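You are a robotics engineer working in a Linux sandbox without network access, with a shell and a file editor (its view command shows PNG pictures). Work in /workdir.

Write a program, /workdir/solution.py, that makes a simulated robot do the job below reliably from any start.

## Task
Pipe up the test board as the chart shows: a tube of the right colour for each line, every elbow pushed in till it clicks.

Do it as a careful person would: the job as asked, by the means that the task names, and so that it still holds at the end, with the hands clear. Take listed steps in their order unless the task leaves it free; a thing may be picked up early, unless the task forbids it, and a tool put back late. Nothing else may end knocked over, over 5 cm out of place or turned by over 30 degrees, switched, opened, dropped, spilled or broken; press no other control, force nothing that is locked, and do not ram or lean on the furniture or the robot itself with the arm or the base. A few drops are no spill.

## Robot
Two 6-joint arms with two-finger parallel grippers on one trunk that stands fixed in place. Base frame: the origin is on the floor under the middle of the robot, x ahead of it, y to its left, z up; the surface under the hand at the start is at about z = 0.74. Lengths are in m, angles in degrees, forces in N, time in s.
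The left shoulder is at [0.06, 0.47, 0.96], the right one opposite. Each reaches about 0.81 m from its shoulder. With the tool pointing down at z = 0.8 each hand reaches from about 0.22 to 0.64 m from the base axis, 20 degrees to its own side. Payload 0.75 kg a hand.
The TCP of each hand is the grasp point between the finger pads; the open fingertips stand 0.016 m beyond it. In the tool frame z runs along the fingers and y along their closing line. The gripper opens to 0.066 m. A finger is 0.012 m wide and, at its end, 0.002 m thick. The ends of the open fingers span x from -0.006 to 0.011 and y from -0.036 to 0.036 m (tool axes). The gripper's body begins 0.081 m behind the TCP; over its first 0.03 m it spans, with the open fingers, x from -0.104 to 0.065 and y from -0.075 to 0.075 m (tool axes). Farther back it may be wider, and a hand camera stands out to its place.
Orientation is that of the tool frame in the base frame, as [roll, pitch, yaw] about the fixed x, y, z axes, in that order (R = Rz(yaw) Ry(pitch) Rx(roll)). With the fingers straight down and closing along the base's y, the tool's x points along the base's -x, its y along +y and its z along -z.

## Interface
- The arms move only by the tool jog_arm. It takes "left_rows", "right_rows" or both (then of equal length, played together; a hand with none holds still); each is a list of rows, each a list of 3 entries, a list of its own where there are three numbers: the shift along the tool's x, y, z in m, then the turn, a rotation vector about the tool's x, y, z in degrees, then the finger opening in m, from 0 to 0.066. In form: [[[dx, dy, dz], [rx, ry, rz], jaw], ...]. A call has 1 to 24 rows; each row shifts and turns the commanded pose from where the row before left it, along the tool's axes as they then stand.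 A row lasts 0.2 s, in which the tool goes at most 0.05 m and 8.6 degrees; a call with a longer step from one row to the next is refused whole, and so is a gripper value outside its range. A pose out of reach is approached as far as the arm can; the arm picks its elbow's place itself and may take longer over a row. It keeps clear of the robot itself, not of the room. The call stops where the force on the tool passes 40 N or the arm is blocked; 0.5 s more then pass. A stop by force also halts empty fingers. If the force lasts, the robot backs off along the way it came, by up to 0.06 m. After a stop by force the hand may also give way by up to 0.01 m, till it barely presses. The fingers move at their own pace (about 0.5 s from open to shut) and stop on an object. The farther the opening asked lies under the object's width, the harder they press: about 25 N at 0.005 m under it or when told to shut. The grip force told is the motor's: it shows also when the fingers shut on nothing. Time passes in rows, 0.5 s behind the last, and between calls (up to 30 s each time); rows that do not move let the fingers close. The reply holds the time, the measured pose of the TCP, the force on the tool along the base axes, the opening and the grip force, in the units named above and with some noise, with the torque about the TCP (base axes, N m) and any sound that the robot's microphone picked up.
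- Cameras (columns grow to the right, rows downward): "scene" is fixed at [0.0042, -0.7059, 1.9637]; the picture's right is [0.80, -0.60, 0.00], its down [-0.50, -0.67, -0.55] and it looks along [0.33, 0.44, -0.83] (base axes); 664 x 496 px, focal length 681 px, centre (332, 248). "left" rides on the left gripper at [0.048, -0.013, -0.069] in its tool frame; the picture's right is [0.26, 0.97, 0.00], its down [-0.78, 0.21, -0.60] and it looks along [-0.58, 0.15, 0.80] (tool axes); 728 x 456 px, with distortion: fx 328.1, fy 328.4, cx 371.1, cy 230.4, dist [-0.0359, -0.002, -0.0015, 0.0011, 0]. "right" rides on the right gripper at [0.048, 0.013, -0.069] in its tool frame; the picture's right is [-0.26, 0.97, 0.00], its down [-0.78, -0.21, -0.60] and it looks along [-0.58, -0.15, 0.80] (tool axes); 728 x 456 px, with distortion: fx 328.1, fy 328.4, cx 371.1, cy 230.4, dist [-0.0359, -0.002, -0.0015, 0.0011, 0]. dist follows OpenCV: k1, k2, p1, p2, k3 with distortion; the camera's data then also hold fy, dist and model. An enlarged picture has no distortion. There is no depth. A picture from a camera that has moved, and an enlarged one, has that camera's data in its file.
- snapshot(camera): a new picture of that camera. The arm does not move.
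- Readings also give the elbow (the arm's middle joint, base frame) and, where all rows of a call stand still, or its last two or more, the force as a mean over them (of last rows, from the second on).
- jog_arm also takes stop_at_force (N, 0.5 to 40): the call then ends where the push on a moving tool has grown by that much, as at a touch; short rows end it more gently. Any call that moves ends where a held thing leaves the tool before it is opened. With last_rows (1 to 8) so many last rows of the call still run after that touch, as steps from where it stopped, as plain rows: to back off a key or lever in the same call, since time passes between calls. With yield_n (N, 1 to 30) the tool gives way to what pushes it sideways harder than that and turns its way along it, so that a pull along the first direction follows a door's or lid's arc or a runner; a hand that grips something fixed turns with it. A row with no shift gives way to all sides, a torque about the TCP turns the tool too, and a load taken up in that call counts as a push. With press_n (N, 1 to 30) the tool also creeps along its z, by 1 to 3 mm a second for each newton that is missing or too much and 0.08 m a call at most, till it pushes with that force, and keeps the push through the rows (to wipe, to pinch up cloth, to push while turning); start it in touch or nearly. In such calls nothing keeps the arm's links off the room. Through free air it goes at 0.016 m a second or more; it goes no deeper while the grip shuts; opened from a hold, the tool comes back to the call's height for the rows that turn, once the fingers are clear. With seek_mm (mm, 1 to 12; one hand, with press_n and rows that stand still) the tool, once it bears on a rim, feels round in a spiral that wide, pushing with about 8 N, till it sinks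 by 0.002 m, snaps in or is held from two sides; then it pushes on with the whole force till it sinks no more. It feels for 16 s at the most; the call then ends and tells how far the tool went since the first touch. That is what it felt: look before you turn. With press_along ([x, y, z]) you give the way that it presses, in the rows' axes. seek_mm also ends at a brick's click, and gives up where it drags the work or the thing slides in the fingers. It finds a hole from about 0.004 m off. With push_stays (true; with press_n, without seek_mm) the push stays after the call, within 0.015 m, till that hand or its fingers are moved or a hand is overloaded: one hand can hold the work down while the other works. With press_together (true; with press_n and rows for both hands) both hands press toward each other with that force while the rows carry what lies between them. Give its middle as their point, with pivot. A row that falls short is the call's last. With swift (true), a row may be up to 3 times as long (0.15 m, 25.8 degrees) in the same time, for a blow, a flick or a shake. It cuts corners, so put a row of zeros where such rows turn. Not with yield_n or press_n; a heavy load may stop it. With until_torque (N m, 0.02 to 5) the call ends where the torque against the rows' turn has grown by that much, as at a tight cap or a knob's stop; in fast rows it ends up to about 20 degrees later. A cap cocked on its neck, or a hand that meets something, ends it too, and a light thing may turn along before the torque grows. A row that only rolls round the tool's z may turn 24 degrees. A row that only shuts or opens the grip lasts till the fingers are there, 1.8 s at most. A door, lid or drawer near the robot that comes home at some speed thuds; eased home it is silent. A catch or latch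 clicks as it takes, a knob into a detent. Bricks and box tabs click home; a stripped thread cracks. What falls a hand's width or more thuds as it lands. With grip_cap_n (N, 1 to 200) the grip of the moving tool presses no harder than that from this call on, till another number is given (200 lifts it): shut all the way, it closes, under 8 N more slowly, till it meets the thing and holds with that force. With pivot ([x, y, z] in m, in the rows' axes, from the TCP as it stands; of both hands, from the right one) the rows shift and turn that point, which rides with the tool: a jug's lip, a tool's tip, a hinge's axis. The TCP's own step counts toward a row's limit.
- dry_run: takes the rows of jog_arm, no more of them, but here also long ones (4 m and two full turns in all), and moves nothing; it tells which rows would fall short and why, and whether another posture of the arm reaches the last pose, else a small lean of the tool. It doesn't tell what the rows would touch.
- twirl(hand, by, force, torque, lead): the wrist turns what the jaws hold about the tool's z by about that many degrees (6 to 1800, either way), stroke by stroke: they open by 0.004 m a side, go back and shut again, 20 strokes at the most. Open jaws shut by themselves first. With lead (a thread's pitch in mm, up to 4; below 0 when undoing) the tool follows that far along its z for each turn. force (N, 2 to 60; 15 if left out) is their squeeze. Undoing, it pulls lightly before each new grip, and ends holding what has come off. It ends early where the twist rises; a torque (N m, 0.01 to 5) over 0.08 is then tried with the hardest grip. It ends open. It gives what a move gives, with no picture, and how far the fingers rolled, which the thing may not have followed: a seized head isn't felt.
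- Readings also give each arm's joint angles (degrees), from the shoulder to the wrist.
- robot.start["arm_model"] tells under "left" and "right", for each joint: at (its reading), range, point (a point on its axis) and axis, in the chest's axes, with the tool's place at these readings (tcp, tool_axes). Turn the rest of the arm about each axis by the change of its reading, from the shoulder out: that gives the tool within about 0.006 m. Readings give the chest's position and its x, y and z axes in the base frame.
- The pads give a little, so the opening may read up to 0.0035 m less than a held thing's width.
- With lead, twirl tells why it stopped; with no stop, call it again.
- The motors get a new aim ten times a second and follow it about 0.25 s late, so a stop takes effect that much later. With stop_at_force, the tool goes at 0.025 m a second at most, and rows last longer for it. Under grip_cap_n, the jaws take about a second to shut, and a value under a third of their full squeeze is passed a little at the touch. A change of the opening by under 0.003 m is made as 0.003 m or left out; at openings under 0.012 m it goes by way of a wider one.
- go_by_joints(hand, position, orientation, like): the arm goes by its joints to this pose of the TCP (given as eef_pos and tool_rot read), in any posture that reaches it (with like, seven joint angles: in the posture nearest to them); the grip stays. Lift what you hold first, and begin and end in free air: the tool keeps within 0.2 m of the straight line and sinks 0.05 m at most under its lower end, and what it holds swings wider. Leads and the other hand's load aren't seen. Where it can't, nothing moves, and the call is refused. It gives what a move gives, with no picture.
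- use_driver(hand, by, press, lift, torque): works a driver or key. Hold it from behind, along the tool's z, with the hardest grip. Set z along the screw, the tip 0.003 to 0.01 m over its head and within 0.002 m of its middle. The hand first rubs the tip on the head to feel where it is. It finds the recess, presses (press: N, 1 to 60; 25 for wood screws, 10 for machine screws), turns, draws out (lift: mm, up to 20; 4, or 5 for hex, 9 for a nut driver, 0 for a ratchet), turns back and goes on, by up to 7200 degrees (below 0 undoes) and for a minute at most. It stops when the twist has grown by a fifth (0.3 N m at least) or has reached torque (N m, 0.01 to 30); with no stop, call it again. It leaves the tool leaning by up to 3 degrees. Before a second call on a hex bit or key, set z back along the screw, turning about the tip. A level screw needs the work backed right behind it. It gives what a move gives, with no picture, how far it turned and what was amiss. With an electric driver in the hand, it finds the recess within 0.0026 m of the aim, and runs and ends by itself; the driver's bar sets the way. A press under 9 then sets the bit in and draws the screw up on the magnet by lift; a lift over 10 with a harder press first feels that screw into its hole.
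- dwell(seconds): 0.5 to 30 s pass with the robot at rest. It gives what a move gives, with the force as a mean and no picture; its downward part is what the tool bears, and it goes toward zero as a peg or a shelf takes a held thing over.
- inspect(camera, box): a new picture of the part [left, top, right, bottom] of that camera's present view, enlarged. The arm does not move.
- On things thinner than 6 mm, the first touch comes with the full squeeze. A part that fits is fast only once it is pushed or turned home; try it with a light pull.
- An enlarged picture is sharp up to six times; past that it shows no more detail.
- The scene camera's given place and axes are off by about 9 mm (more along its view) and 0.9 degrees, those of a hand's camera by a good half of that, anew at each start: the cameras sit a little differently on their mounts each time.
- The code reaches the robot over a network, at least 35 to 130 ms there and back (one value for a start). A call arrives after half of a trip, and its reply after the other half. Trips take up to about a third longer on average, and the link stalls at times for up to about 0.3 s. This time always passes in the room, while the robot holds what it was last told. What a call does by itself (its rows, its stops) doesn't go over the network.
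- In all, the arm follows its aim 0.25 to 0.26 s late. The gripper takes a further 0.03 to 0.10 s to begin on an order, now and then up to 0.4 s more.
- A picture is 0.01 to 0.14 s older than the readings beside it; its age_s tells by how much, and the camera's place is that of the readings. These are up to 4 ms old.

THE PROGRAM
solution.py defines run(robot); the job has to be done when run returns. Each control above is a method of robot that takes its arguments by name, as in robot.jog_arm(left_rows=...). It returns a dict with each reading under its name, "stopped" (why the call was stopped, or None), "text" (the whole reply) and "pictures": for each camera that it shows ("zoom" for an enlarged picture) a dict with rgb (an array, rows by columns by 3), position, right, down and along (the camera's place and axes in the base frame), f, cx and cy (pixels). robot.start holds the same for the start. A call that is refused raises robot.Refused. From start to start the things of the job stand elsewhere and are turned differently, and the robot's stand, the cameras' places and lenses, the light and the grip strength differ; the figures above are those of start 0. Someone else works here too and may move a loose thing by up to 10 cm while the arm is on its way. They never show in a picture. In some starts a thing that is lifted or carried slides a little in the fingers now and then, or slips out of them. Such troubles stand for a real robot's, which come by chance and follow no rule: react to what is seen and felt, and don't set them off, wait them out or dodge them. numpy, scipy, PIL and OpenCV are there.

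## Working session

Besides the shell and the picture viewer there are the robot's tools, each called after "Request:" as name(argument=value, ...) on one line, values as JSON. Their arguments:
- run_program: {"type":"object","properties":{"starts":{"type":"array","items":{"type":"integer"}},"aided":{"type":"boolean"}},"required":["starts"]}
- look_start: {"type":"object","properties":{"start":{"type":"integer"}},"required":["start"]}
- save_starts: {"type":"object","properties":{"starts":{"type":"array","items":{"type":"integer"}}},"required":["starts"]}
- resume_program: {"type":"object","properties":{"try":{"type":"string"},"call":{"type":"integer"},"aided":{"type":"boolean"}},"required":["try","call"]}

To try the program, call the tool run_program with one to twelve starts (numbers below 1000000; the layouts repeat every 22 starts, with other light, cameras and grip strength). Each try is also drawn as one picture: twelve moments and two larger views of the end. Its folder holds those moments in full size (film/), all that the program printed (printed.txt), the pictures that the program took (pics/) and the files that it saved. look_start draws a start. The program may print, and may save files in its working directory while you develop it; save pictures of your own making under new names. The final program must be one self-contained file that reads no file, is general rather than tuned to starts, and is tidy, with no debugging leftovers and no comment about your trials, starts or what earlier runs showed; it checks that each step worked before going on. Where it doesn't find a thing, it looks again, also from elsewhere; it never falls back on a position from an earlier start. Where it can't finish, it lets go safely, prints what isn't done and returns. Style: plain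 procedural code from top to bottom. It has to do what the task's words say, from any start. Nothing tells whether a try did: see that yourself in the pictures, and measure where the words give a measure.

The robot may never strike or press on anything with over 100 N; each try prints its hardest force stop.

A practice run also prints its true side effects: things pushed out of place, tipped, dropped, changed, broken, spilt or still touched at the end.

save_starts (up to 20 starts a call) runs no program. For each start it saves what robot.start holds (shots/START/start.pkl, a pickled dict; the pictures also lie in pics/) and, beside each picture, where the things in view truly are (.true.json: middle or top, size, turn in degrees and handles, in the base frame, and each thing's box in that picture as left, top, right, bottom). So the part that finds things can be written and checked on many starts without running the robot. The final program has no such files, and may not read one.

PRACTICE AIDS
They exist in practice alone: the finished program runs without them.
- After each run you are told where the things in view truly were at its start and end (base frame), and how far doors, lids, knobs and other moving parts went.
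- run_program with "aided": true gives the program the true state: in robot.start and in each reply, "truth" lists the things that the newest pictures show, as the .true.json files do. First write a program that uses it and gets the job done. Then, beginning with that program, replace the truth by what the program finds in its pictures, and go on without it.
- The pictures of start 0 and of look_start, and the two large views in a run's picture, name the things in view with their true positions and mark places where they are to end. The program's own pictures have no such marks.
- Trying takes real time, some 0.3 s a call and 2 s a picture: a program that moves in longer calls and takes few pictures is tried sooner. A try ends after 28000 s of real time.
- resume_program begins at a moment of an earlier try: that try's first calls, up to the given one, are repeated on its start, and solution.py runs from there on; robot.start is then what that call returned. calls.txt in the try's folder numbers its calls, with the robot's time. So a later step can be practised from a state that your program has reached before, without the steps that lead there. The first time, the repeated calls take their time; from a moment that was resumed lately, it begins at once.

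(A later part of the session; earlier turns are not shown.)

```bash
cd /workdir && cat src/c_camera.py src/d_board.py src/e_elbow.py
```

```text
# ---------------------------------------------------------------- pictures

def nominal_mount(hand):
    side = SIDE[hand]
    right = unit(np.array([-0.2558 * side, 0.9667, 0.0]))
    along = unit(np.array([-0.5769, -0.1527 * side, 0.8024]))
    return frame(np.column_stack([right, np.cross(along, right), along]),
                 [0.0478, 0.01265 * side, -0.06935])


def given_pose(picture):
    u, _, v = np.linalg.svd(np.column_stack([picture["right"], picture["down"], picture["along"]]))
    return frame(u @ v, picture["position"])


def camera_at(hand, q):
    return forward(hand, q) @ world.mount[hand]


def make_view(hand, picture):
    given = shifted(given_pose(picture), -world.camera_bias[hand])
    world.read[hand] = joints_for_reading(hand, world.read[hand], given @ inverse(nominal_mount(hand)))
    fingers = [[part[:FINGER_BALLS] for part in arm_balls(side, joints(side))] for side in HANDS]
    return Record(hand=hand, rgb=picture["rgb"], read=world.read[hand], pose=camera_at(hand, joints(hand)),
                  fingers=[np.concatenate(parts) for parts in zip(*fingers)],
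                  focal=np.array([picture["f"], picture.get("fy", picture["f"])]),
                  centre=np.array([picture["cx"], picture["cy"]]), dist=picture.get("dist"))


def project(view, points, pose=None):
    """Pixels of points in a view; `pose` puts the camera elsewhere."""
    local = place(inverse(view.pose if pose is None else pose), points)
    xy = local[..., :2] / np.maximum(local[..., 2:], 1e-3)
    if view.dist is not None:
        k1, k2, p1, p2, k3 = view.dist
        x, y = xy[..., 0], xy[..., 1]
        r = np.minimum(x * x + y * y, 3)
        gain = 1 + r * (k1 + r * (k2 + r * k3))
        xy = np.stack([x * gain + 2 * p1 * x * y + p2 * (r + 2 * x * x),
                       y * gain + p1 * (r + 2 * y * y) + 2 * p2 * x * y], axis=-1)
    return xy * view.focal + view.centre


def rays(view, pixels):
    xy = (np.asarray(pixels, float).reshape(-1, 2) - view.centre) / view.focal
    if view.dist is not None and len(xy):
        xy = cv2.undistortPoints(xy[:, None], np.eye(3), np.asarray(view.dist, float))[:, 0]
    return unit(np.column_stack([xy, np.ones(len(xy))]) @ view.pose[:3, :3].T)


def in_picture(view, pixels, border=0):
    size = np.array(view.rgb.shape[1::-1])
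    return np.all((pixels >= border) & (pixels <= size - 1 - border), axis=-1)


def is_hidden(eyes, points, balls):
    """Whether balls stand between each eye and each point."""
    sights, middles = (np.float32(spots - eyes[..., None, :]) for spots in (points, balls[0]))
    ahead = unit(sights) @ np.swapaxes(middles, -1, -2)
    along = np.clip(ahead, 0, length(sights)[..., None])
    return np.any((middles ** 2).sum(-1)[..., None, :] + along * (along - 2 * ahead) < (balls[1] + 0.0012) ** 2, axis=-1)


def come_to_rest():
    """Pictures are older than their readings, so let the last move die away before taking one."""
    if not world.still:
        time.sleep(0.5)
        world.still = True


def snapshot(hand):
    come_to_rest()
    return make_view(hand, world.robot.snapshot(camera=hand)["pictures"][hand])


def close_up(hand, point, radius):
    """An enlarged picture of what lies within `radius` of a point; None if it is out of view."""
    lens, camera = world.lens[hand], camera_at(hand, joints(hand))
    depth = place(inverse(camera), point)[2]
    size = np.array(lens.rgb.shape[1::-1])
    middle = project(lens, point, camera)
    if depth < 0.02 or not in_picture(lens, middle, 2):
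        return None
    half = size * np.clip(radius * lens.focal[0] / depth / size[1], 1 / 12, 1 / 2)
    middle = np.clip(middle, half, size - half)
    box = np.concatenate([middle - half, middle + half]).round().astype(int).tolist()
    come_to_rest()
    return make_view(hand, world.robot.inspect(camera=hand, box=box)["pictures"]["zoom"])


def flatten(view, plane, xs, ys, image=None):
    """The picture as it lies on the x-y plane of the frame `plane`."""
    grid = np.stack([*np.meshgrid(xs, ys), np.zeros((len(ys), len(xs)))], axis=-1)
    pixels = project(view, place(plane, grid)).astype(np.float32)
    return cv2.remap(view.rgb if image is None else image, pixels[..., 0], pixels[..., 1], cv2.INTER_LINEAR)


# ---------------------------------------------------------------- the board, and calibration on it

# The ports' mouths in the board's frame: x to the right, y away from the robot.
PORTS = {name: np.array([x, y, 0]) / 1000 for name, (x, y) in {
    "1": (-109, 48), "2": (-109, -10), "3": (-109, -68), "G": (-49, 70), "C": (105, 74),
    "X": (-49, 0), "A": (-16, 0), "B": (17, 0), "P": (50, 0), "UP": (105, -6),
    "IN": (-49, -78), "OUT": (-13, -78), "AUX": (25, -78), "DOWN": (105, -66)}.items()}
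PORT_POINTS = np.array(list(PORTS.values()))
CHART_POINTS = 1.17 * PORT_POINTS  # the chart is an enlarged plan of the board
BLUE_VALVE = np.array(list(itertools.product((-71, 67), (-48, 21), (-26, -5)))) / 1000  # its corners


def mouth(port):
    return place(world.board, PORTS[port])


def chart_pose(board, spots):
    """The plane of a chart that stands at x, y from its usual place behind the board, and is turned by z."""
    foot = frame(turn(2, spots[..., 2]), spots * FLAT + [0, 0.2, -PORT_HEIGHT])
    return board @ foot @ frame(turn(0, 60 * DEG)) @ frame(origin=(0, 0.161, 0))


def find_rings(view, plane, half_x, half_y, least_brass, step=0.0007):
    """Middles of the rings on a plane: concentric edges, inside a rim that is so much more yellow."""
    xs, ys = np.arange(-half_x, half_x, step), np.arange(-half_y, half_y, step)
    image = cv2.GaussianBlur(flatten(view, plane, xs, ys).astype(np.float32), (0, 0), 0.6)
    dx, dy = cv2.Sobel(image, -1, 1, 0) / 8, cv2.Sobel(image, -1, 0, 1) / 8
    ones = np.ones(3, np.float32)
    xx, yy, xy = (dx * dx) @ ones, (dy * dy) @ ones, (dx * dy) @ ones
    power = xx + yy + 0.5 * cv2.GaussianBlur(xx + yy, (0, 0), 0.002 / step) + 6
    reach = int(0.009 / step)
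    y, x = np.mgrid[-reach:reach + 1, -reach:reach + 1] * step * 1000
    radius, bearing = np.hypot(x, y), np.arctan2(y, x)
    weight = ((radius > 2.3) & (radius < 7.5)) / np.maximum(radius, 1)
    weight /= weight.sum()
    score = (cv2.filter2D((xx - yy) / power, -1, weight * np.cos(2 * bearing))
             + cv2.filter2D(2 * xy / power, -1, weight * np.sin(2 * bearing)))
    yellow = image @ np.float32([0.5, 0.5, -1]) / (image @ ones / 3 + 30)
    rim, core = (radius > 6.8) & (radius < 8.3), radius < 5.8
    brass = cv2.filter2D(yellow, -1, rim / rim.sum() - core / core.sum())
    peak = (score == cv2.dilate(score, np.ones((reach, reach)))) & (score > 0.28) & (brass > least_brass)
    i, j = np.nonzero(peak[1:-1, 1:-1])
    i, j = i + 1, j + 1
    across = (score[i, j + 1] - score[i, j - 1]) / (4 * score[i, j] - 2 * score[i, j + 1] - 2 * score[i, j - 1] + 1e-9)
    along = (score[i + 1, j] - score[i - 1, j]) / (4 * score[i, j] - 2 * score[i + 1, j] - 2 * score[i - 1, j] + 1e-9)
    return np.column_stack([xs[j] + across * step, ys[i] + along * step, np.zeros(len(i))])


def match_ports(rings, max_shift, max_turn):
    """The best way to lay the ports over the rings: port numbers and ring numbers."""
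    best, pairs = 0, np.zeros((2, 0), int)
    for angle in np.arange(-max_turn, max_turn + 1, 2) * DEG:
        for scale in (0.92, 0.96, 1, 1.04, 1.08):
            ports = scale * PORT_POINTS @ turn(2, angle).T
            shifts = (rings[:, None] - ports).reshape(-1, 3)
            shifts = shifts[length(shifts) < max_shift]
            if len(shifts):
                gaps = length((ports + shifts[:, None])[:, :, None] - rings)
                score = np.maximum(0, 1 - (gaps.min(axis=2) / 0.007) ** 2).sum(axis=1)
                if score.max() > best:
                    best, gaps = score.max(), gaps[score.argmax()]
                    found = np.nonzero(gaps.min(axis=1) < 0.007)[0]
                    pairs = found, gaps[found].argmin(axis=1)
    return pairs


def sighting(view, thing, points, pixels):
    """A record that a view shows points of the board or the chart at these pixels."""
    return Record(hand=view.hand, read=view.read, lens=Record(focal=view.focal, centre=view.centre, dist=view.dist),
                  thing=thing, points=points, pixels=pixels)


def sight_ports(view, max_shift, max_turn):
    rings = find_rings(view, world.board, 0.125 + max_shift, 0.1 + max_shift, 0.04)
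    ports, found = match_ports(rings, max_shift, max_turn)
    return sighting(view, "board", PORT_POINTS[ports], project(view, place(world.board, rings[found])))


def fit_calibration():
    """Fit the poses of board and chart, the joints' zero errors and the cameras' seats to all sightings."""
    arm_spread = [1 * DEG, 0.6 * DEG, 0.8 * DEG, 2.5 * DEG, 2 * DEG, 2.5 * DEG] + [0.4 * DEG] * 3 + [0.005] * 3
    spreads = np.array([0.3, 0.1, 0.1, 0.0007] + 2 * arm_spread + [0.1, 0.1, 0.3])

    def unpack(x):
        board = frame(turn(2, x[..., 0] - np.pi / 2), x[..., 1:4] + [0.46, -0.03, TABLE_Z + PORT_HEIGHT])
        arms = {hand: (x[..., at:at + 6], nominal_mount(hand) @ nudge(x[..., at + 6:at + 12])) for hand, at in zip(HANDS, (4, 16))}
        return {"board": board, "chart": chart_pose(board, x[..., 28:])}, arms

    def errors(x):
        things, arms = unpack(x)
        return np.concatenate([
            project(seen.lens, place(things[seen.thing], seen.points),
                    forward(seen.hand, seen.read + arms[seen.hand][0]) @ arms[seen.hand][1]) - seen.pixels
            for seen in world.sightings], axis=1).reshape(len(x), -1)

    for slack in (30, 10, 3, 1.5, 1, 1, 1):
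        world.calibration = improve(world.calibration, errors, slack, (0.5 / spreads) ** 2)[0]
    things, arms = unpack(world.calibration)
    world.board, world.chart = things["board"], things["chart"]
    for hand in HANDS:
        world.offset[hand], world.mount[hand] = arms[hand]
    return np.median(np.abs(errors(world.calibration[None])))


def aim_camera(hand, point, distance, tilt, heading, roll, ahead=0.3, aside=0):
    """Tool pose(s) from which the hand's camera sees `point` ahead of the fingertips."""
    pose = tool_pose(np.zeros(3), tilt, heading, roll)
    camera = pose @ world.mount[hand]
    sight = unit(camera[..., :3, 2] - ahead * camera[..., :3, 1] + aside * camera[..., :3, 0])
    return shifted(pose, point - np.asarray(distance)[..., None] * sight - camera[..., :3, 3])


def outward(hand, point):
    """The heading from a hand's shoulder to a point."""
    return np.arctan2(*(point - world.shoulder[hand])[1::-1])


def calibration_postures(hand, count):
    """Postures that look at the board and differ as much as they can in the wrist."""
    draw = np.random.default_rng(0).uniform
    middle = world.board[:3, 3]
    poses = aim_camera(hand, middle, draw(0.24, 0.36, 1500), draw(0, 55, 1500) * DEG,
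                       outward(hand, middle) + draw(-100, 100, 1500) * DEG, draw(-np.pi, np.pi, 1500))
    q, margin = solve_joints(hand, poses)
    sight = unit(middle - (poses @ world.mount[hand])[:, :3, 3])
    q = q[(margin > 10 * DEG) & (sight[:, 2] < -0.72) & (poses[:, 2, 3] > 0.93) & (poses[:, 0, 3] < middle[0] + 0.03)]
    chosen = [q[np.argmin(length(q[:, 3:] - [0, 70 * DEG, 0]))]]
    while len(chosen) < count:
        gaps = length((q[:, None] - chosen) * [2, 2, 2, 1.3, 1.3, 0.6]).min(axis=1)
        chosen.append(q[gaps.argmax()])
    return sorted(chosen, key=lambda angles: angles[5])


def calibrate():
    """Find the board and learn from its ports how far the arms' readings are off."""
    world.sightings = []
    for hand in HANDS:
        park(OTHER[hand])
        for dx, dy in ((0, 0), (0, 0.07), (0, -0.07), (-0.06, 0), (0.06, 0)):
            middle = world.board[:3, 3] + [dx, dy, 0]
            travel(hand, aim_camera(hand, middle, 0.33, 42 * DEG, outward(hand, middle), SIDE[hand] * 150 * DEG))
            seen = sight_ports(snapshot(hand), 0.14, 26)
            if len(seen.points) >= 8:
                break
        else:
            raise Setback("the board was not found")
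        world.sightings.append(seen)
        error, postures = fit_calibration(), calibration_postures(hand, 9)
        for number, q in enumerate(postures if joints(hand)[5] < 0 else postures[::-1]):
            travel(hand, forward(hand, q))
            seen = sight_ports(snapshot(hand), 0.04 if number < 4 else 0.02, 8)
            if len(seen.points) >= 6:
                world.sightings.append(seen)
                error = fit_calibration()
        note("calibrated", hand, error)
        if sum(seen.hand == hand for seen in world.sightings) < 6 or error > 0.7:
            raise Setback("the arms could not be calibrated on the board")


# ---------------------------------------------------------------- seeing elbows

# A pixel's tint is its greenness and its yellowness. For each colour, the straight borders in that
# plane: weights of the two and an offset, scaled to give about 1 on the pure colour.
COLOURS = {"red": [(-4.6, 0, -0.15)], "yellow": [(5.2, 2.3, -0.62), (-7, 7, -0.3)],
           "green": [(3.4, 0, -0.33), (5, -5, 0.5)], "blue": [(0, -2.6, 0)]}
# An elbow's frame has z along the stem and x along the arm. Its parts: axis, from, to, radius.
PLASTIC = [(2, -0.0057, 0.0166, 0.0065), (2, -0.007, 0.017, 0.0053), (0, 0, 0.0165, 0.0055)]
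STEEL = [(2, 0.017, 0.0292, 0.003), (2, 0.029, 0.030, 0.0024), (0, 0.0165, 0.019, 0.0048)]
COLOURED = [(2, -0.0063, 0.0165, 0.0062), (0, 0, 0.0163, 0.0053), (0, 0.019, 0.026, 0.002)]
STEM_TIP = np.array([0, 0, 0.030])
BULK = np.array([0.0032, 0, 0.004])  # the middle of its plastic
SEATED = 0.0134  # how far the stem goes into a port


def seat_of(port):
    """Where the origin of an elbow is that sits in a port."""
    return mouth(port) + (STEM_TIP[2] - SEATED) * UP


def softened(view):
    return cv2.GaussianBlur(view.rgb.astype(np.float32), (0, 0), 0.7)


def colour_strength(view, colour):
    red, green, blue = cv2.split(softened(view))
    bright = np.maximum(np.maximum(np.maximum(red, green), blue) + 20, 50 if colour == "green" else 80)
    greenness, yellowness = (green - 0.59 * red - 0.41 * blue) / bright, (0.5 * (red + green) - blue) / bright
    return np.min([a * greenness + b * yellowness + c for a, b, c in COLOURS[colour]], axis=0)


def stands_out(strength, least):
    """Where a colour is strong, up to the middle of its blurred edges."""
    low, high = cv2.erode(strength, np.ones((7, 7))), cv2.dilate(strength, np.ones((7, 7)))
    return (low > 0.7 * least) & (high > least) | (strength > np.clip((low + high) / 2, least, 0.7))


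def has_colour(view, colour):
    """Where a picture has a colour, with the gleams and shades between such parts."""
    strength, size = colour_strength(view, colour), 2 * int(view.focal[0] / 90) + 1
    mask = stands_out(strength, 0.46)
    return mask | (cv2.morphologyEx(np.uint8(mask), cv2.MORPH_CLOSE, np.ones((size, size))) > 0) & (strength > 0.2)


def depth_in(mask):
    """For each pixel, how far it lies inside a mask; negative outside."""
    mask = cv2.morphologyEx(mask.astype(np.uint8), cv2.MORPH_CLOSE, np.ones((3, 3)))
    return cv2.distanceTransform(mask, cv2.DIST_L2, 5) - cv2.distanceTransform(1 - mask, cv2.DIST_L2, 5)


def sample(image, pixels):
    spots = np.float32(pixels).reshape(-1, 2)
    rows = len(spots) // 1000 + 1
    spots = np.resize(spots, (rows, 1000, 2))
    values = cv2.remap(image, spots, None, cv2.INTER_LINEAR, borderMode=cv2.BORDER_REPLICATE)
    return values.reshape(rows * 1000, -1)[:pixels.size // 2].reshape(pixels.shape[:-1] + image.shape[2:])


def pixel_size(view, points):
    return place(inverse(view.pose), points)[..., 2] / view.focal[0]


def ray_gaps(view, elbows, directions, parts):
    """By how much each ray of a view misses the parts of the elbow(s); negative if it hits."""
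    eye = np.float32(place(inverse(elbows), view.pose[:3, 3]))[..., None]
    ray = np.float32(np.swapaxes(elbows[..., :3, :3], -1, -2)) @ np.float32(directions.T)
    gaps = []
    for axis, low, high, radius in parts:
        (o, p, q), (a, b, c) = ([v[..., (axis + k) % 3, :] for k in range(3)] for v in (eye, ray))
        across = np.sqrt(b * b + c * c) + 1e-6
        side = np.abs(p * c - q * b) / across
        end = (np.abs(o - a * (p * b + q * c) / across ** 2 - (low + high) / 2) - (high - low) / 2) * across
        squash = np.abs(a) + 0.02
        cap = np.maximum(end, 0) / squash
        rim = np.sqrt(cap * cap + side * side) + 1e-9
        gaps.append(np.maximum((rim - radius) * rim / np.sqrt((cap / squash) ** 2 + side * side + 1e-18),
                               np.minimum(end - squash * radius, 0) - np.maximum(rim - radius, 0)))
    return np.min(gaps, axis=0)


def match_elbow(views, colour, guesses, expected=None, stiffness=(8, 1e5)):
    """Of many guesses at an elbow's pose, the one that grows into the best match with the pictures."""
    middle = place(guesses, BULK).mean(axis=0)
    disc = np.mgrid[-0.024:0.024:0.0018, -0.024:0.024:0.0018].reshape(2, -1).T
    disc = disc[length(disc) < 0.024]
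    patches = []
    for view in views:
        scale = pixel_size(view, middle)
        pixels = project(view, middle) + disc / scale
        pixels = pixels[in_picture(view, pixels)]
        eye, directions = view.pose[:3, 3], rays(view, pixels)
        gaps = -scale * sample(depth_in(has_colour(view, colour)), pixels)
        weight = np.where(sample(softened(view), pixels).max(axis=-1) > 64, 1, 0.3 * (expected is None))
        weight[is_hidden(eye, eye + length(middle - eye) * directions, view.fingers)] = 0
        patches.append((view, directions, gaps, np.where(gaps < 0, 1, weight)))

    for blur, keep in zip([0.003] * 4 + [0.002] * 2 + [0.0012] * 3, (96, 48, 24, 16, 12, 8, 6, 4, 1)):
        origin = guesses if expected is None else expected

        def errors(x):
            poses = origin[..., None, :, :] @ nudge(x)
            return np.concatenate([
                weight * (np.tanh(ray_gaps(view, poses, directions, COLOURED) / blur) - np.tanh(gaps / blur))
                for view, directions, gaps, weight in patches], axis=-1)
        x, cost = improve(nudge_between(origin, guesses), errors, 1.0, np.repeat(stiffness, 3))
        guesses = (origin @ nudge(x))[np.argsort(cost)[:keep]]
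    return guesses[0]


def skin(parts):
    """Points all over the parts' round faces."""
    angle = np.arange(0, 360, 10) * DEG
    return np.concatenate([np.roll(np.column_stack([np.full(36, at), radius * np.cos(angle), radius * np.sin(angle)]), axis, axis=1)
                           for axis, low, high, radius in parts for at in np.linspace(low, high, int((high - low) / 0.001) + 1)])


def find_edges(view, elbow, colour, reach):
    """Rays through the picture's edges near the outline of an elbow, and the share of it that shows."""
    points = np.vstack([skin(PLASTIC), skin(STEEL)])
    pixels = project(view, place(elbow, points))
    gap, right, down = (ray_gaps(view, elbow, rays(view, pixels + step), PLASTIC + STEEL) for step in ((0, 0), (1, 0), (0, 1)))
    outer = (gap > -0.00004) & in_picture(view, pixels, 2)
    rim = place(elbow, points[outer])
    outer[outer] = ~is_hidden(view.pose[:3, 3], rim, view.fingers) & (room_distance(rim) > 0.003)
    plastic = (np.arange(len(points)) < len(skin(PLASTIC)))[outer]
    normals = unit(np.column_stack([right - gap, down - gap])[outer]) / pixel_size(view, elbow[:3, 3])
    offsets = np.linspace(-reach, reach, 25)

    def profile(image, shift):
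        return sample(image, pixels[outer][:, None] + (offsets + shift)[:, None] * normals[:, None])

    image, mask = cv2.GaussianBlur(view.rgb.astype(np.float32), (0, 0), 0.8), np.float32(has_colour(view, colour))
    contrast = length(profile(image, 0.0002) - profile(image, -0.0002))
    inside = np.maximum(profile(mask, -0.001), profile(mask, -0.002))
    contrast *= np.where(plastic[:, None], inside * (1 - profile(mask, 0.0005)), 1 - inside)
    best = (contrast * np.exp(-0.5 * (offsets / reach) ** 2)).argmax(axis=1)
    found = (contrast.max(axis=1) > 12) & (best > 0) & (best < 24)
    return rays(view, (pixels[outer] + offsets[best, None] * normals)[found]), found.mean() if len(found) else 0


def sharpen_elbow(views, colour, elbow, expected=None):
    """An elbow's pose fitted to the edges in the pictures, and the share of its outline that fits.

    Each view may show it a little shifted, so that errors in the cameras' places do not turn it."""
    origin = elbow if expected is None else expected
    x = np.append(nudge_between(origin, elbow), np.zeros(3 * len(views)))
    stiffness = np.repeat([1e-5, 0.05] + [3] * len(views), 3)

    def as_seen(x):
        return [shifted(origin @ nudge(x), shift) for shift in np.split(x[..., 6:], len(views), axis=-1)]

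    def errors(x):
        return np.concatenate([ray_gaps(view, poses, directions, PLASTIC + STEEL)
                               for view, poses, (directions, _) in zip(views, as_seen(x), edges)], axis=-1)

    for reach in (0.003, 0.002, 0.0015, 0.001, 0.0007):
        edges = [find_edges(view, pose, colour, reach) for view, pose in zip(views, as_seen(x))]
        for _ in range(3):
            x = improve(x, errors, reach / 4, stiffness)[0]
    return origin @ nudge(x), np.mean([share for _, share in edges]) * np.mean(np.abs(errors(x)) < 0.0004)


def any_way_round(middle):
    """Guesses at the pose of an elbow of which only the place is known."""
    rot = Rotation.random(200, random_state=0).as_matrix()
    return frame(rot, middle - rot @ BULK)
```

```bash
cd /workdir && cat src/f_table.py src/f_z_chart.py
```

```text
# ---------------------------------------------------------------- finding the tubes on the table

def table_points(area, step):
    """Points all over an area of the table: a hand's side, or the part round the board."""
    if area == "board":
        return lattice(world.board[:3, 3] - PORT_HEIGHT * UP, (0.25, 0.33, 0), step).reshape(-1, 3)
    return lattice(np.array([0.48, -0.02 - 0.28 * SIDE[area], TABLE_Z]), (0.27, 0.25, 0), step).reshape(-1, 3)


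def unhidden(view):
    """The pixels of a hand's picture that its own open fingers leave free."""
    mask = np.ones(view.rgb.shape[:2], np.uint8)
    balls = hand_balls(view.hand, JAW_OPEN)[:FINGER_BALLS]
    middles = place(view.pose @ inverse(world.mount[view.hand]), balls[:, :3])
    for pixel, radius in zip(project(view, middles), (balls[:, 3] + 0.003) / pixel_size(view, middles)):
        cv2.circle(mask, pixel.astype(int).tolist(), int(radius), 0, -1)
    return mask


def look_over(hand, points, count, distance=0.34, facing=UP):
    """Pictures that between them show each point of a surface from several directions."""
    draw, lens = world.dice.uniform, world.lens[hand]
    aims = points[world.dice.integers(len(points), size=2000)]
    poses = aim_camera(hand, aims, distance * draw(0.9, 1.15, 2000), draw(0, 55 + 50 * (1 - facing[2]), 2000) * DEG,
                       outward(hand, points.mean(axis=0)) + draw(-90, 90, 2000) * DEG, draw(-np.pi, np.pi, 2000), 0.4)
    q, margin = solve_joints(hand, poses)
    q = q[(margin > 8 * DEG) & (poses[:, 2, 3] > 0.92)][:500]
    q = q[gaps_at({hand: q}) > 0.03]
    cameras = camera_at(hand, q)
    pixels, sights = project(lens, points, cameras), points - cameras[:, None, :3, 3]
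    worth = (in_picture(lens, pixels, 8) * sample(unhidden(lens), pixels)
             * np.clip(2 + 5 * (-unit(sights) @ facing - 0.9), 0, 1) * np.clip(3.5 - 2 * length(sights) / distance, 0, 1))
    seen, novelty, chosen = np.zeros(len(points)), np.ones(worth.shape), []
    for _ in range(count):
        n = np.argmax((worth * novelty) @ 0.55 ** seen)
        seen += worth[n] * novelty[n]
        novelty = np.minimum(novelty, 1 - worth[n] * np.maximum(0, 1 - angle_between(sights, sights[n]) / (25 * DEG)))
        chosen.append(q[n])
    views = []
    set_jaw(hand, JAW_OPEN)
    while chosen:
        if go({hand: chosen.pop(int(np.argmin(length(np.array(chosen) - joints(hand)))))}):
            views.append(snapshot(hand))
    return views


def evidence(views, maps, points, prior=0.7):
    """The mean, over the views that show each point, of what their maps hold there."""
    total, count = 0, 0
    for view, image in zip(views, maps):
        pixels = project(view, points)
        values = sample(image, pixels) * in_picture(view, pixels)[..., None]
        total, count = total + values[..., 1:], count + values[..., :1]
    return total / (count + prior), count[..., 0]


def stack_maps(view, layers):
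    """Maps for `evidence`: where the picture counts, and the layers there."""
    return np.float32(np.dstack([np.ones(view.rgb.shape[:2])] + layers) * unhidden(view)[..., None])


def colour_maps(views, colour):
    """For each view, how much each pixel looks like the middle of a tube, and of an elbow."""
    maps = []
    for view in views:
        pixels = np.dstack(np.meshgrid(*[np.linspace(0, size - 1, 16) for size in view.rgb.shape[1::-1]]))
        sights = rays(view, pixels)
        scale = (view.pose[2, 3] - TABLE_Z) / np.maximum(-sights[:, 2], 0.3) * (sights @ view.pose[:3, 2]) / view.focal[0]
        strength = colour_strength(view, colour)
        strength -= np.maximum(cv2.morphologyEx(strength, cv2.MORPH_OPEN, np.ones((41, 41))), -0.1)
        depth = depth_in(stands_out(strength, 0.3)) * cv2.resize(scale.reshape(16, 16), view.rgb.shape[1::-1])
        maps.append(stack_maps(view, [cv2.GaussianBlur(np.clip((depth + 0.003) / 0.005, 0, 1), (0, 0), 0.7),
                                      np.clip((depth - 0.0028) / 0.003, 0, 1) * (depth < 0.012)]))
        if colour == "blue":
            valve = cv2.convexHull(np.int32(project(view, place(world.board, BLUE_VALVE)).clip(-9999, 9999)))
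            cv2.fillConvexPoly(maps[-1], valve, (0.3, 0.27, 0))
    return maps


def find_elbows(views, maps, ground, top):
    """Middles of the coloured lumps that the views show over the points `ground`, up to a height."""
    ground = ground[room_distance(ground + (top - 0.015) * UP) > 0.003]
    near = np.any([evidence(views, maps, ground + z * UP)[0][..., 1] > 0.15 for z in np.arange(0.008, top, 0.012)], axis=0)
    points = (ground[near][:, None] + lattice((top / 2 + 0.002) * UP, (0.001, 0.001, top / 2 - 0.002), 0.002).reshape(-1, 3)).reshape(-1, 3)
    elbows, maps = [], [image.copy() for image in maps]
    while len(points):
        score = evidence(views, maps, points)[0][:, 1]
        if score.max() < 0.3:
            break
        gaps = length(points - points[score.argmax()])
        elbows.append(np.average(points, axis=0, weights=(gaps < 0.01) * np.maximum(score - 0.6 * score.max(), 0)))
        for view, image in zip(views, maps):
            cv2.circle(image, project(view, elbows[-1]).astype(int).tolist(),
                       int(0.016 / max(pixel_size(view, elbows[-1]), 1e-4)), (0.5, 0, 0), -1)
        points = points[score > 0.25]
    return np.array(elbows).reshape(-1, 3)


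STEP, STUB = 0.005, 0.02


def first_in_cell(states, size):
    """Which of the states are the first in their cell of a grid."""
    return np.sort(np.unique(np.floor(states / size) @ 331.0 ** np.arange(states.shape[1]), return_index=True)[1])


def trace(views, maps, start, ends):
    """For each of `ends`, the best line of the tube's colour to it from `start`, with its score."""
    heads = unit(lattice(0, (4, 4, 4), 1).reshape(-1, 3) + 0.01)
    lines, scores = (start + STUB * heads)[:, None], np.zeros(len(heads))
    bends = np.array([[0, 0]] + [[bend * np.cos(a), bend * np.sin(a)] for bend, count in ((0.16, 6), (0.4, 8), (0.8, 8), (1.5, 8))
                                 for a in np.arange(count) * 2 * np.pi / count])
    best = [(-np.inf, None)] * len(ends)
    for count in range(1, 50):
        aside = unit(np.cross(heads, UP + 0.001))
        onward = unit(heads[:, None] + bends @ np.stack([aside, np.cross(aside, heads)], axis=1))
        points = lines[:, -1:] + STEP * onward
        again = (length(points[:, :, None] - lines[:, None, :-3]) < 0.004).any(axis=2)
        total = (scores[:, None] + evidence(views, maps, points)[0] @ [1, -0.5] - 0.7 - 0.3 * length(bends) ** 1.3 - 0.7 * again
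                 - 300 * np.maximum(0, TABLE_Z - points[..., 2])).ravel()
        order, states = np.argsort(-total), np.concatenate([points, 0.005 * onward], axis=2).reshape(-1, 6)
        order = order[first_in_cell(states[order], 0.0028)]
        leaders = first_in_cell(states[order], 0.008)[:90]
        order = order[np.union1d(leaders, np.arange(min(50, len(order))))]
        lines = np.concatenate([lines[order // len(bends)], points.reshape(-1, 1, 3)[order]], axis=1)
        heads, scores = onward.reshape(-1, 3)[order], total[order]
        for n, end in enumerate(ends):
            arrived = (scores - 300 * np.maximum(0, length(lines[:, -1] + STUB * heads - end) - 0.007)
                       - 120 * np.abs(STUB + count * STEP + length(lines[:, -1] - end) - TUBE_LENGTH))
            if arrived.max() > best[n][0]:
                best[n] = arrived.max(), np.vstack([start, lines[arrived.argmax()], end])
    return best


def find_tubes(views, ground, top):
    """The tubes that the views show: colour, middle line from elbow to elbow, and the ports they sit in."""
    tubes = []
    for colour in COLOURS:
        maps = colour_maps(views, colour)
        lines = [set(line.ports) for line in world.lines if line.colour == colour]
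        ends = [(elbow, set()) for elbow in find_elbows(views, maps, ground, top)]
        for port in sorted(world.filled & set().union(*lines)):
            ends = [end for end in ends if end[1] or length(end[0] - seat_of(port)) > 0.015]
            if length(ground - seat_of(port)).min() < top:
                ends.append((seat_of(port) - BULK[2] * UP, {port}))
        found, points = [], np.array([point for point, _ in ends])
        for a, (start, first) in enumerate(ends):
            for b, (score, line) in enumerate(trace(views, maps, start, points)):
                ports = first | ends[b][1]
                fits = not ports or any(ports == line_ports & world.filled for line_ports in lines)
                if a != b and fits and score > -14 - 6 * len(ports) and (len(ports) == 2 or not first):
                    found.append((score + 100 * (len(ports) == 2), a, b, Record(colour=colour, line=line, score=score, ports=ports)))
        used, taken = set(), np.zeros((1, 3))
        for _, a, b, tube in sorted(found, key=lambda entry: -entry[0]):
            if not used & {a, b} and np.mean(length(tube.line[:, None] - taken).min(axis=1) < 0.005) < 0.4:
                used, taken = used | {a, b}, np.vstack([taken, tube.line])
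                tubes.append(tube)
    return tubes


# ---------------------------------------------------------------- reading the chart

def find_chart(views):
    """Fit the chart to the circles that the views show and align them with it; False if too few are found."""
    plane, maps, circles = world.chart @ np.diag([1.4, 1.4, 1.4, 1]), [], []
    for view in views:
        blank = np.ones(view.rgb.shape[:2], np.uint8)
        pixels = project(view, place(plane, find_rings(view, plane, 0.25, 0.14, -1)))
        circles.append(pixels[in_picture(view, pixels)])
        blank[tuple(circles[-1].round().astype(int).T[::-1])] = 0
        maps.append(cv2.distanceTransform(blank, cv2.DIST_L2, 5))
    spot = world.calibration[28:]
    for half, step, blur in (((0.18, 0.09, 0.12), 0.008, 9), ((0.028,) * 3, 0.004, 6), ((0.008,) * 3, 0.002, 4)):
        spots = spot + lattice(0, half, step).reshape(-1, 3) * [1, 1, 4]
        near = [stack_maps(view, [np.exp(-(image / blur) ** 2)]) for view, image in zip(views, maps)]
        score = evidence(views, near, place(chart_pose(world.board, spots), CHART_POINTS), 0.3)[0].mean(axis=(1, 2))
        spot = spots[score.argmax()]
    note("chart", spot, score.max())
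    if score.max() < 0.5:
        return False
    world.calibration[28:], world.chart = spot, chart_pose(world.board, spot)
    world.chart_box = (-0.21, -0.17, -0.3), (0.225, 0.15, 0)
    world.sightings += [align_with_chart(view, pixels) for view, pixels in zip(views, circles) if len(pixels)]
    return True


def align_with_chart(view, circles):
    """Correct a view's pose so that the chart's ports fall on the circles seen, and tell which those are."""
    points, given, x = place(world.chart, CHART_POINTS), view.pose, np.zeros(6)
    for slack in (6, 6, 4, 3, 2, 1.5):
        nearest = circles[length(project(view, points)[:, None] - circles).argmin(axis=1)]
        x = improve(x, lambda x: (project(view, points, given @ nudge(x)) - nearest).reshape(len(x), -1), slack, np.repeat([1e3, 1e4], 3))[0]
        view.pose = given @ nudge(x)
    found = length(project(view, points) - nearest) < 1.5
    return sighting(view, "chart", CHART_POINTS[found], nearest[found])


def line_costs(toll, cells):
    """For each two cells of a grid, the least toll of a line with few corners that joins them."""
    steps = [step for step in itertools.product((-1, 0, 1), repeat=2) if any(step)]
    cost = np.full((len(steps), len(cells)) + toll.shape, 1e4, np.float32)
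    cost[:, np.arange(len(cells)), cells[:, 0], cells[:, 1]] = 0
    for _ in range(sum(toll.shape)):
        turned = cost.min(axis=0) + 3
        for n, step in enumerate(steps):
            onward = np.roll(np.minimum(cost[n], turned), step, axis=(1, 2)) + np.float32(np.hypot(*step) * toll)
            cost[n] = np.minimum(cost[n], onward)
    return cost.min(axis=0)[:, cells[:, 0], cells[:, 1]]


def read_lines(views):
    """The lines of the chart: colour and the two ports of each."""
    grid, lines = lattice(0, (0.16, 0.12, 0), 0.002)[:, :, 0], []
    gaps = length(grid - CHART_POINTS[:, None, None])
    maps = [stack_maps(view, [np.clip(colour_strength(view, colour) / 0.4, 0, 1) for colour in COLOURS]) for view in views]
    paints = np.clip(2 * evidence(views, maps, place(world.chart, grid), 0.1)[0] - 0.4, 0, 1)
    leaving = np.array([paints[(gap > 0.008) & (gap < 0.013)].sum(axis=0) for gap in gaps])
    for number, colour in enumerate(COLOURS):
        ends = np.nonzero((leaving.argmax(axis=1) == number) & (leaving.max(axis=1) > 0.6))[0]
        if 0 < len(ends) <= 8 and len(ends) % 2 == 0:
            toll = 0.01 + (gaps[ends].min(axis=0) > 0.009) * (3 - paints[..., number] - 2 * paints.max(axis=2))
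            costs = line_costs(toll, np.array([np.unravel_index(gaps[n].argmin(), toll.shape) for n in ends]))
            pairings = np.array(list(itertools.permutations(range(len(ends))))).reshape(-1, len(ends) // 2, 2)
            total = costs[pairings[..., 0], pairings[..., 1]].sum(axis=1)
            note(colour, np.unique(total.round(1))[:3], np.sort(leaving)[:, -1].min(), np.sort(leaving)[:, -2].max())
            lines += [Record(colour=colour, put_down=0, ports=[list(PORTS)[ends[n]] for n in pair]) for pair in pairings[total.argmin()]]
    return lines


def read_chart():
    """Read the chart, by turns with each hand, till two readings agree; its circles also improve the calibration."""
    readings = []
    for hand in 3 * HANDS[::-1]:
        park(OTHER[hand])
        face = place(world.chart, lattice(0, (0.22, 0.12, 0), 0.04).reshape(-1, 3))
        views = look_over(hand, face, 7, 0.38, world.chart[:3, 2])
        if find_chart(views):
            lines = read_lines(views)
            error = fit_calibration()
            note("calibrated", error)
            reading = {(line.colour, *sorted(line.ports)) for line in lines}
            if reading in readings and sorted(port for line in lines for port in line.ports) == sorted(PORTS):
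                return lines
            readings.append(reading)
    raise Setback("the chart could not be read")
```

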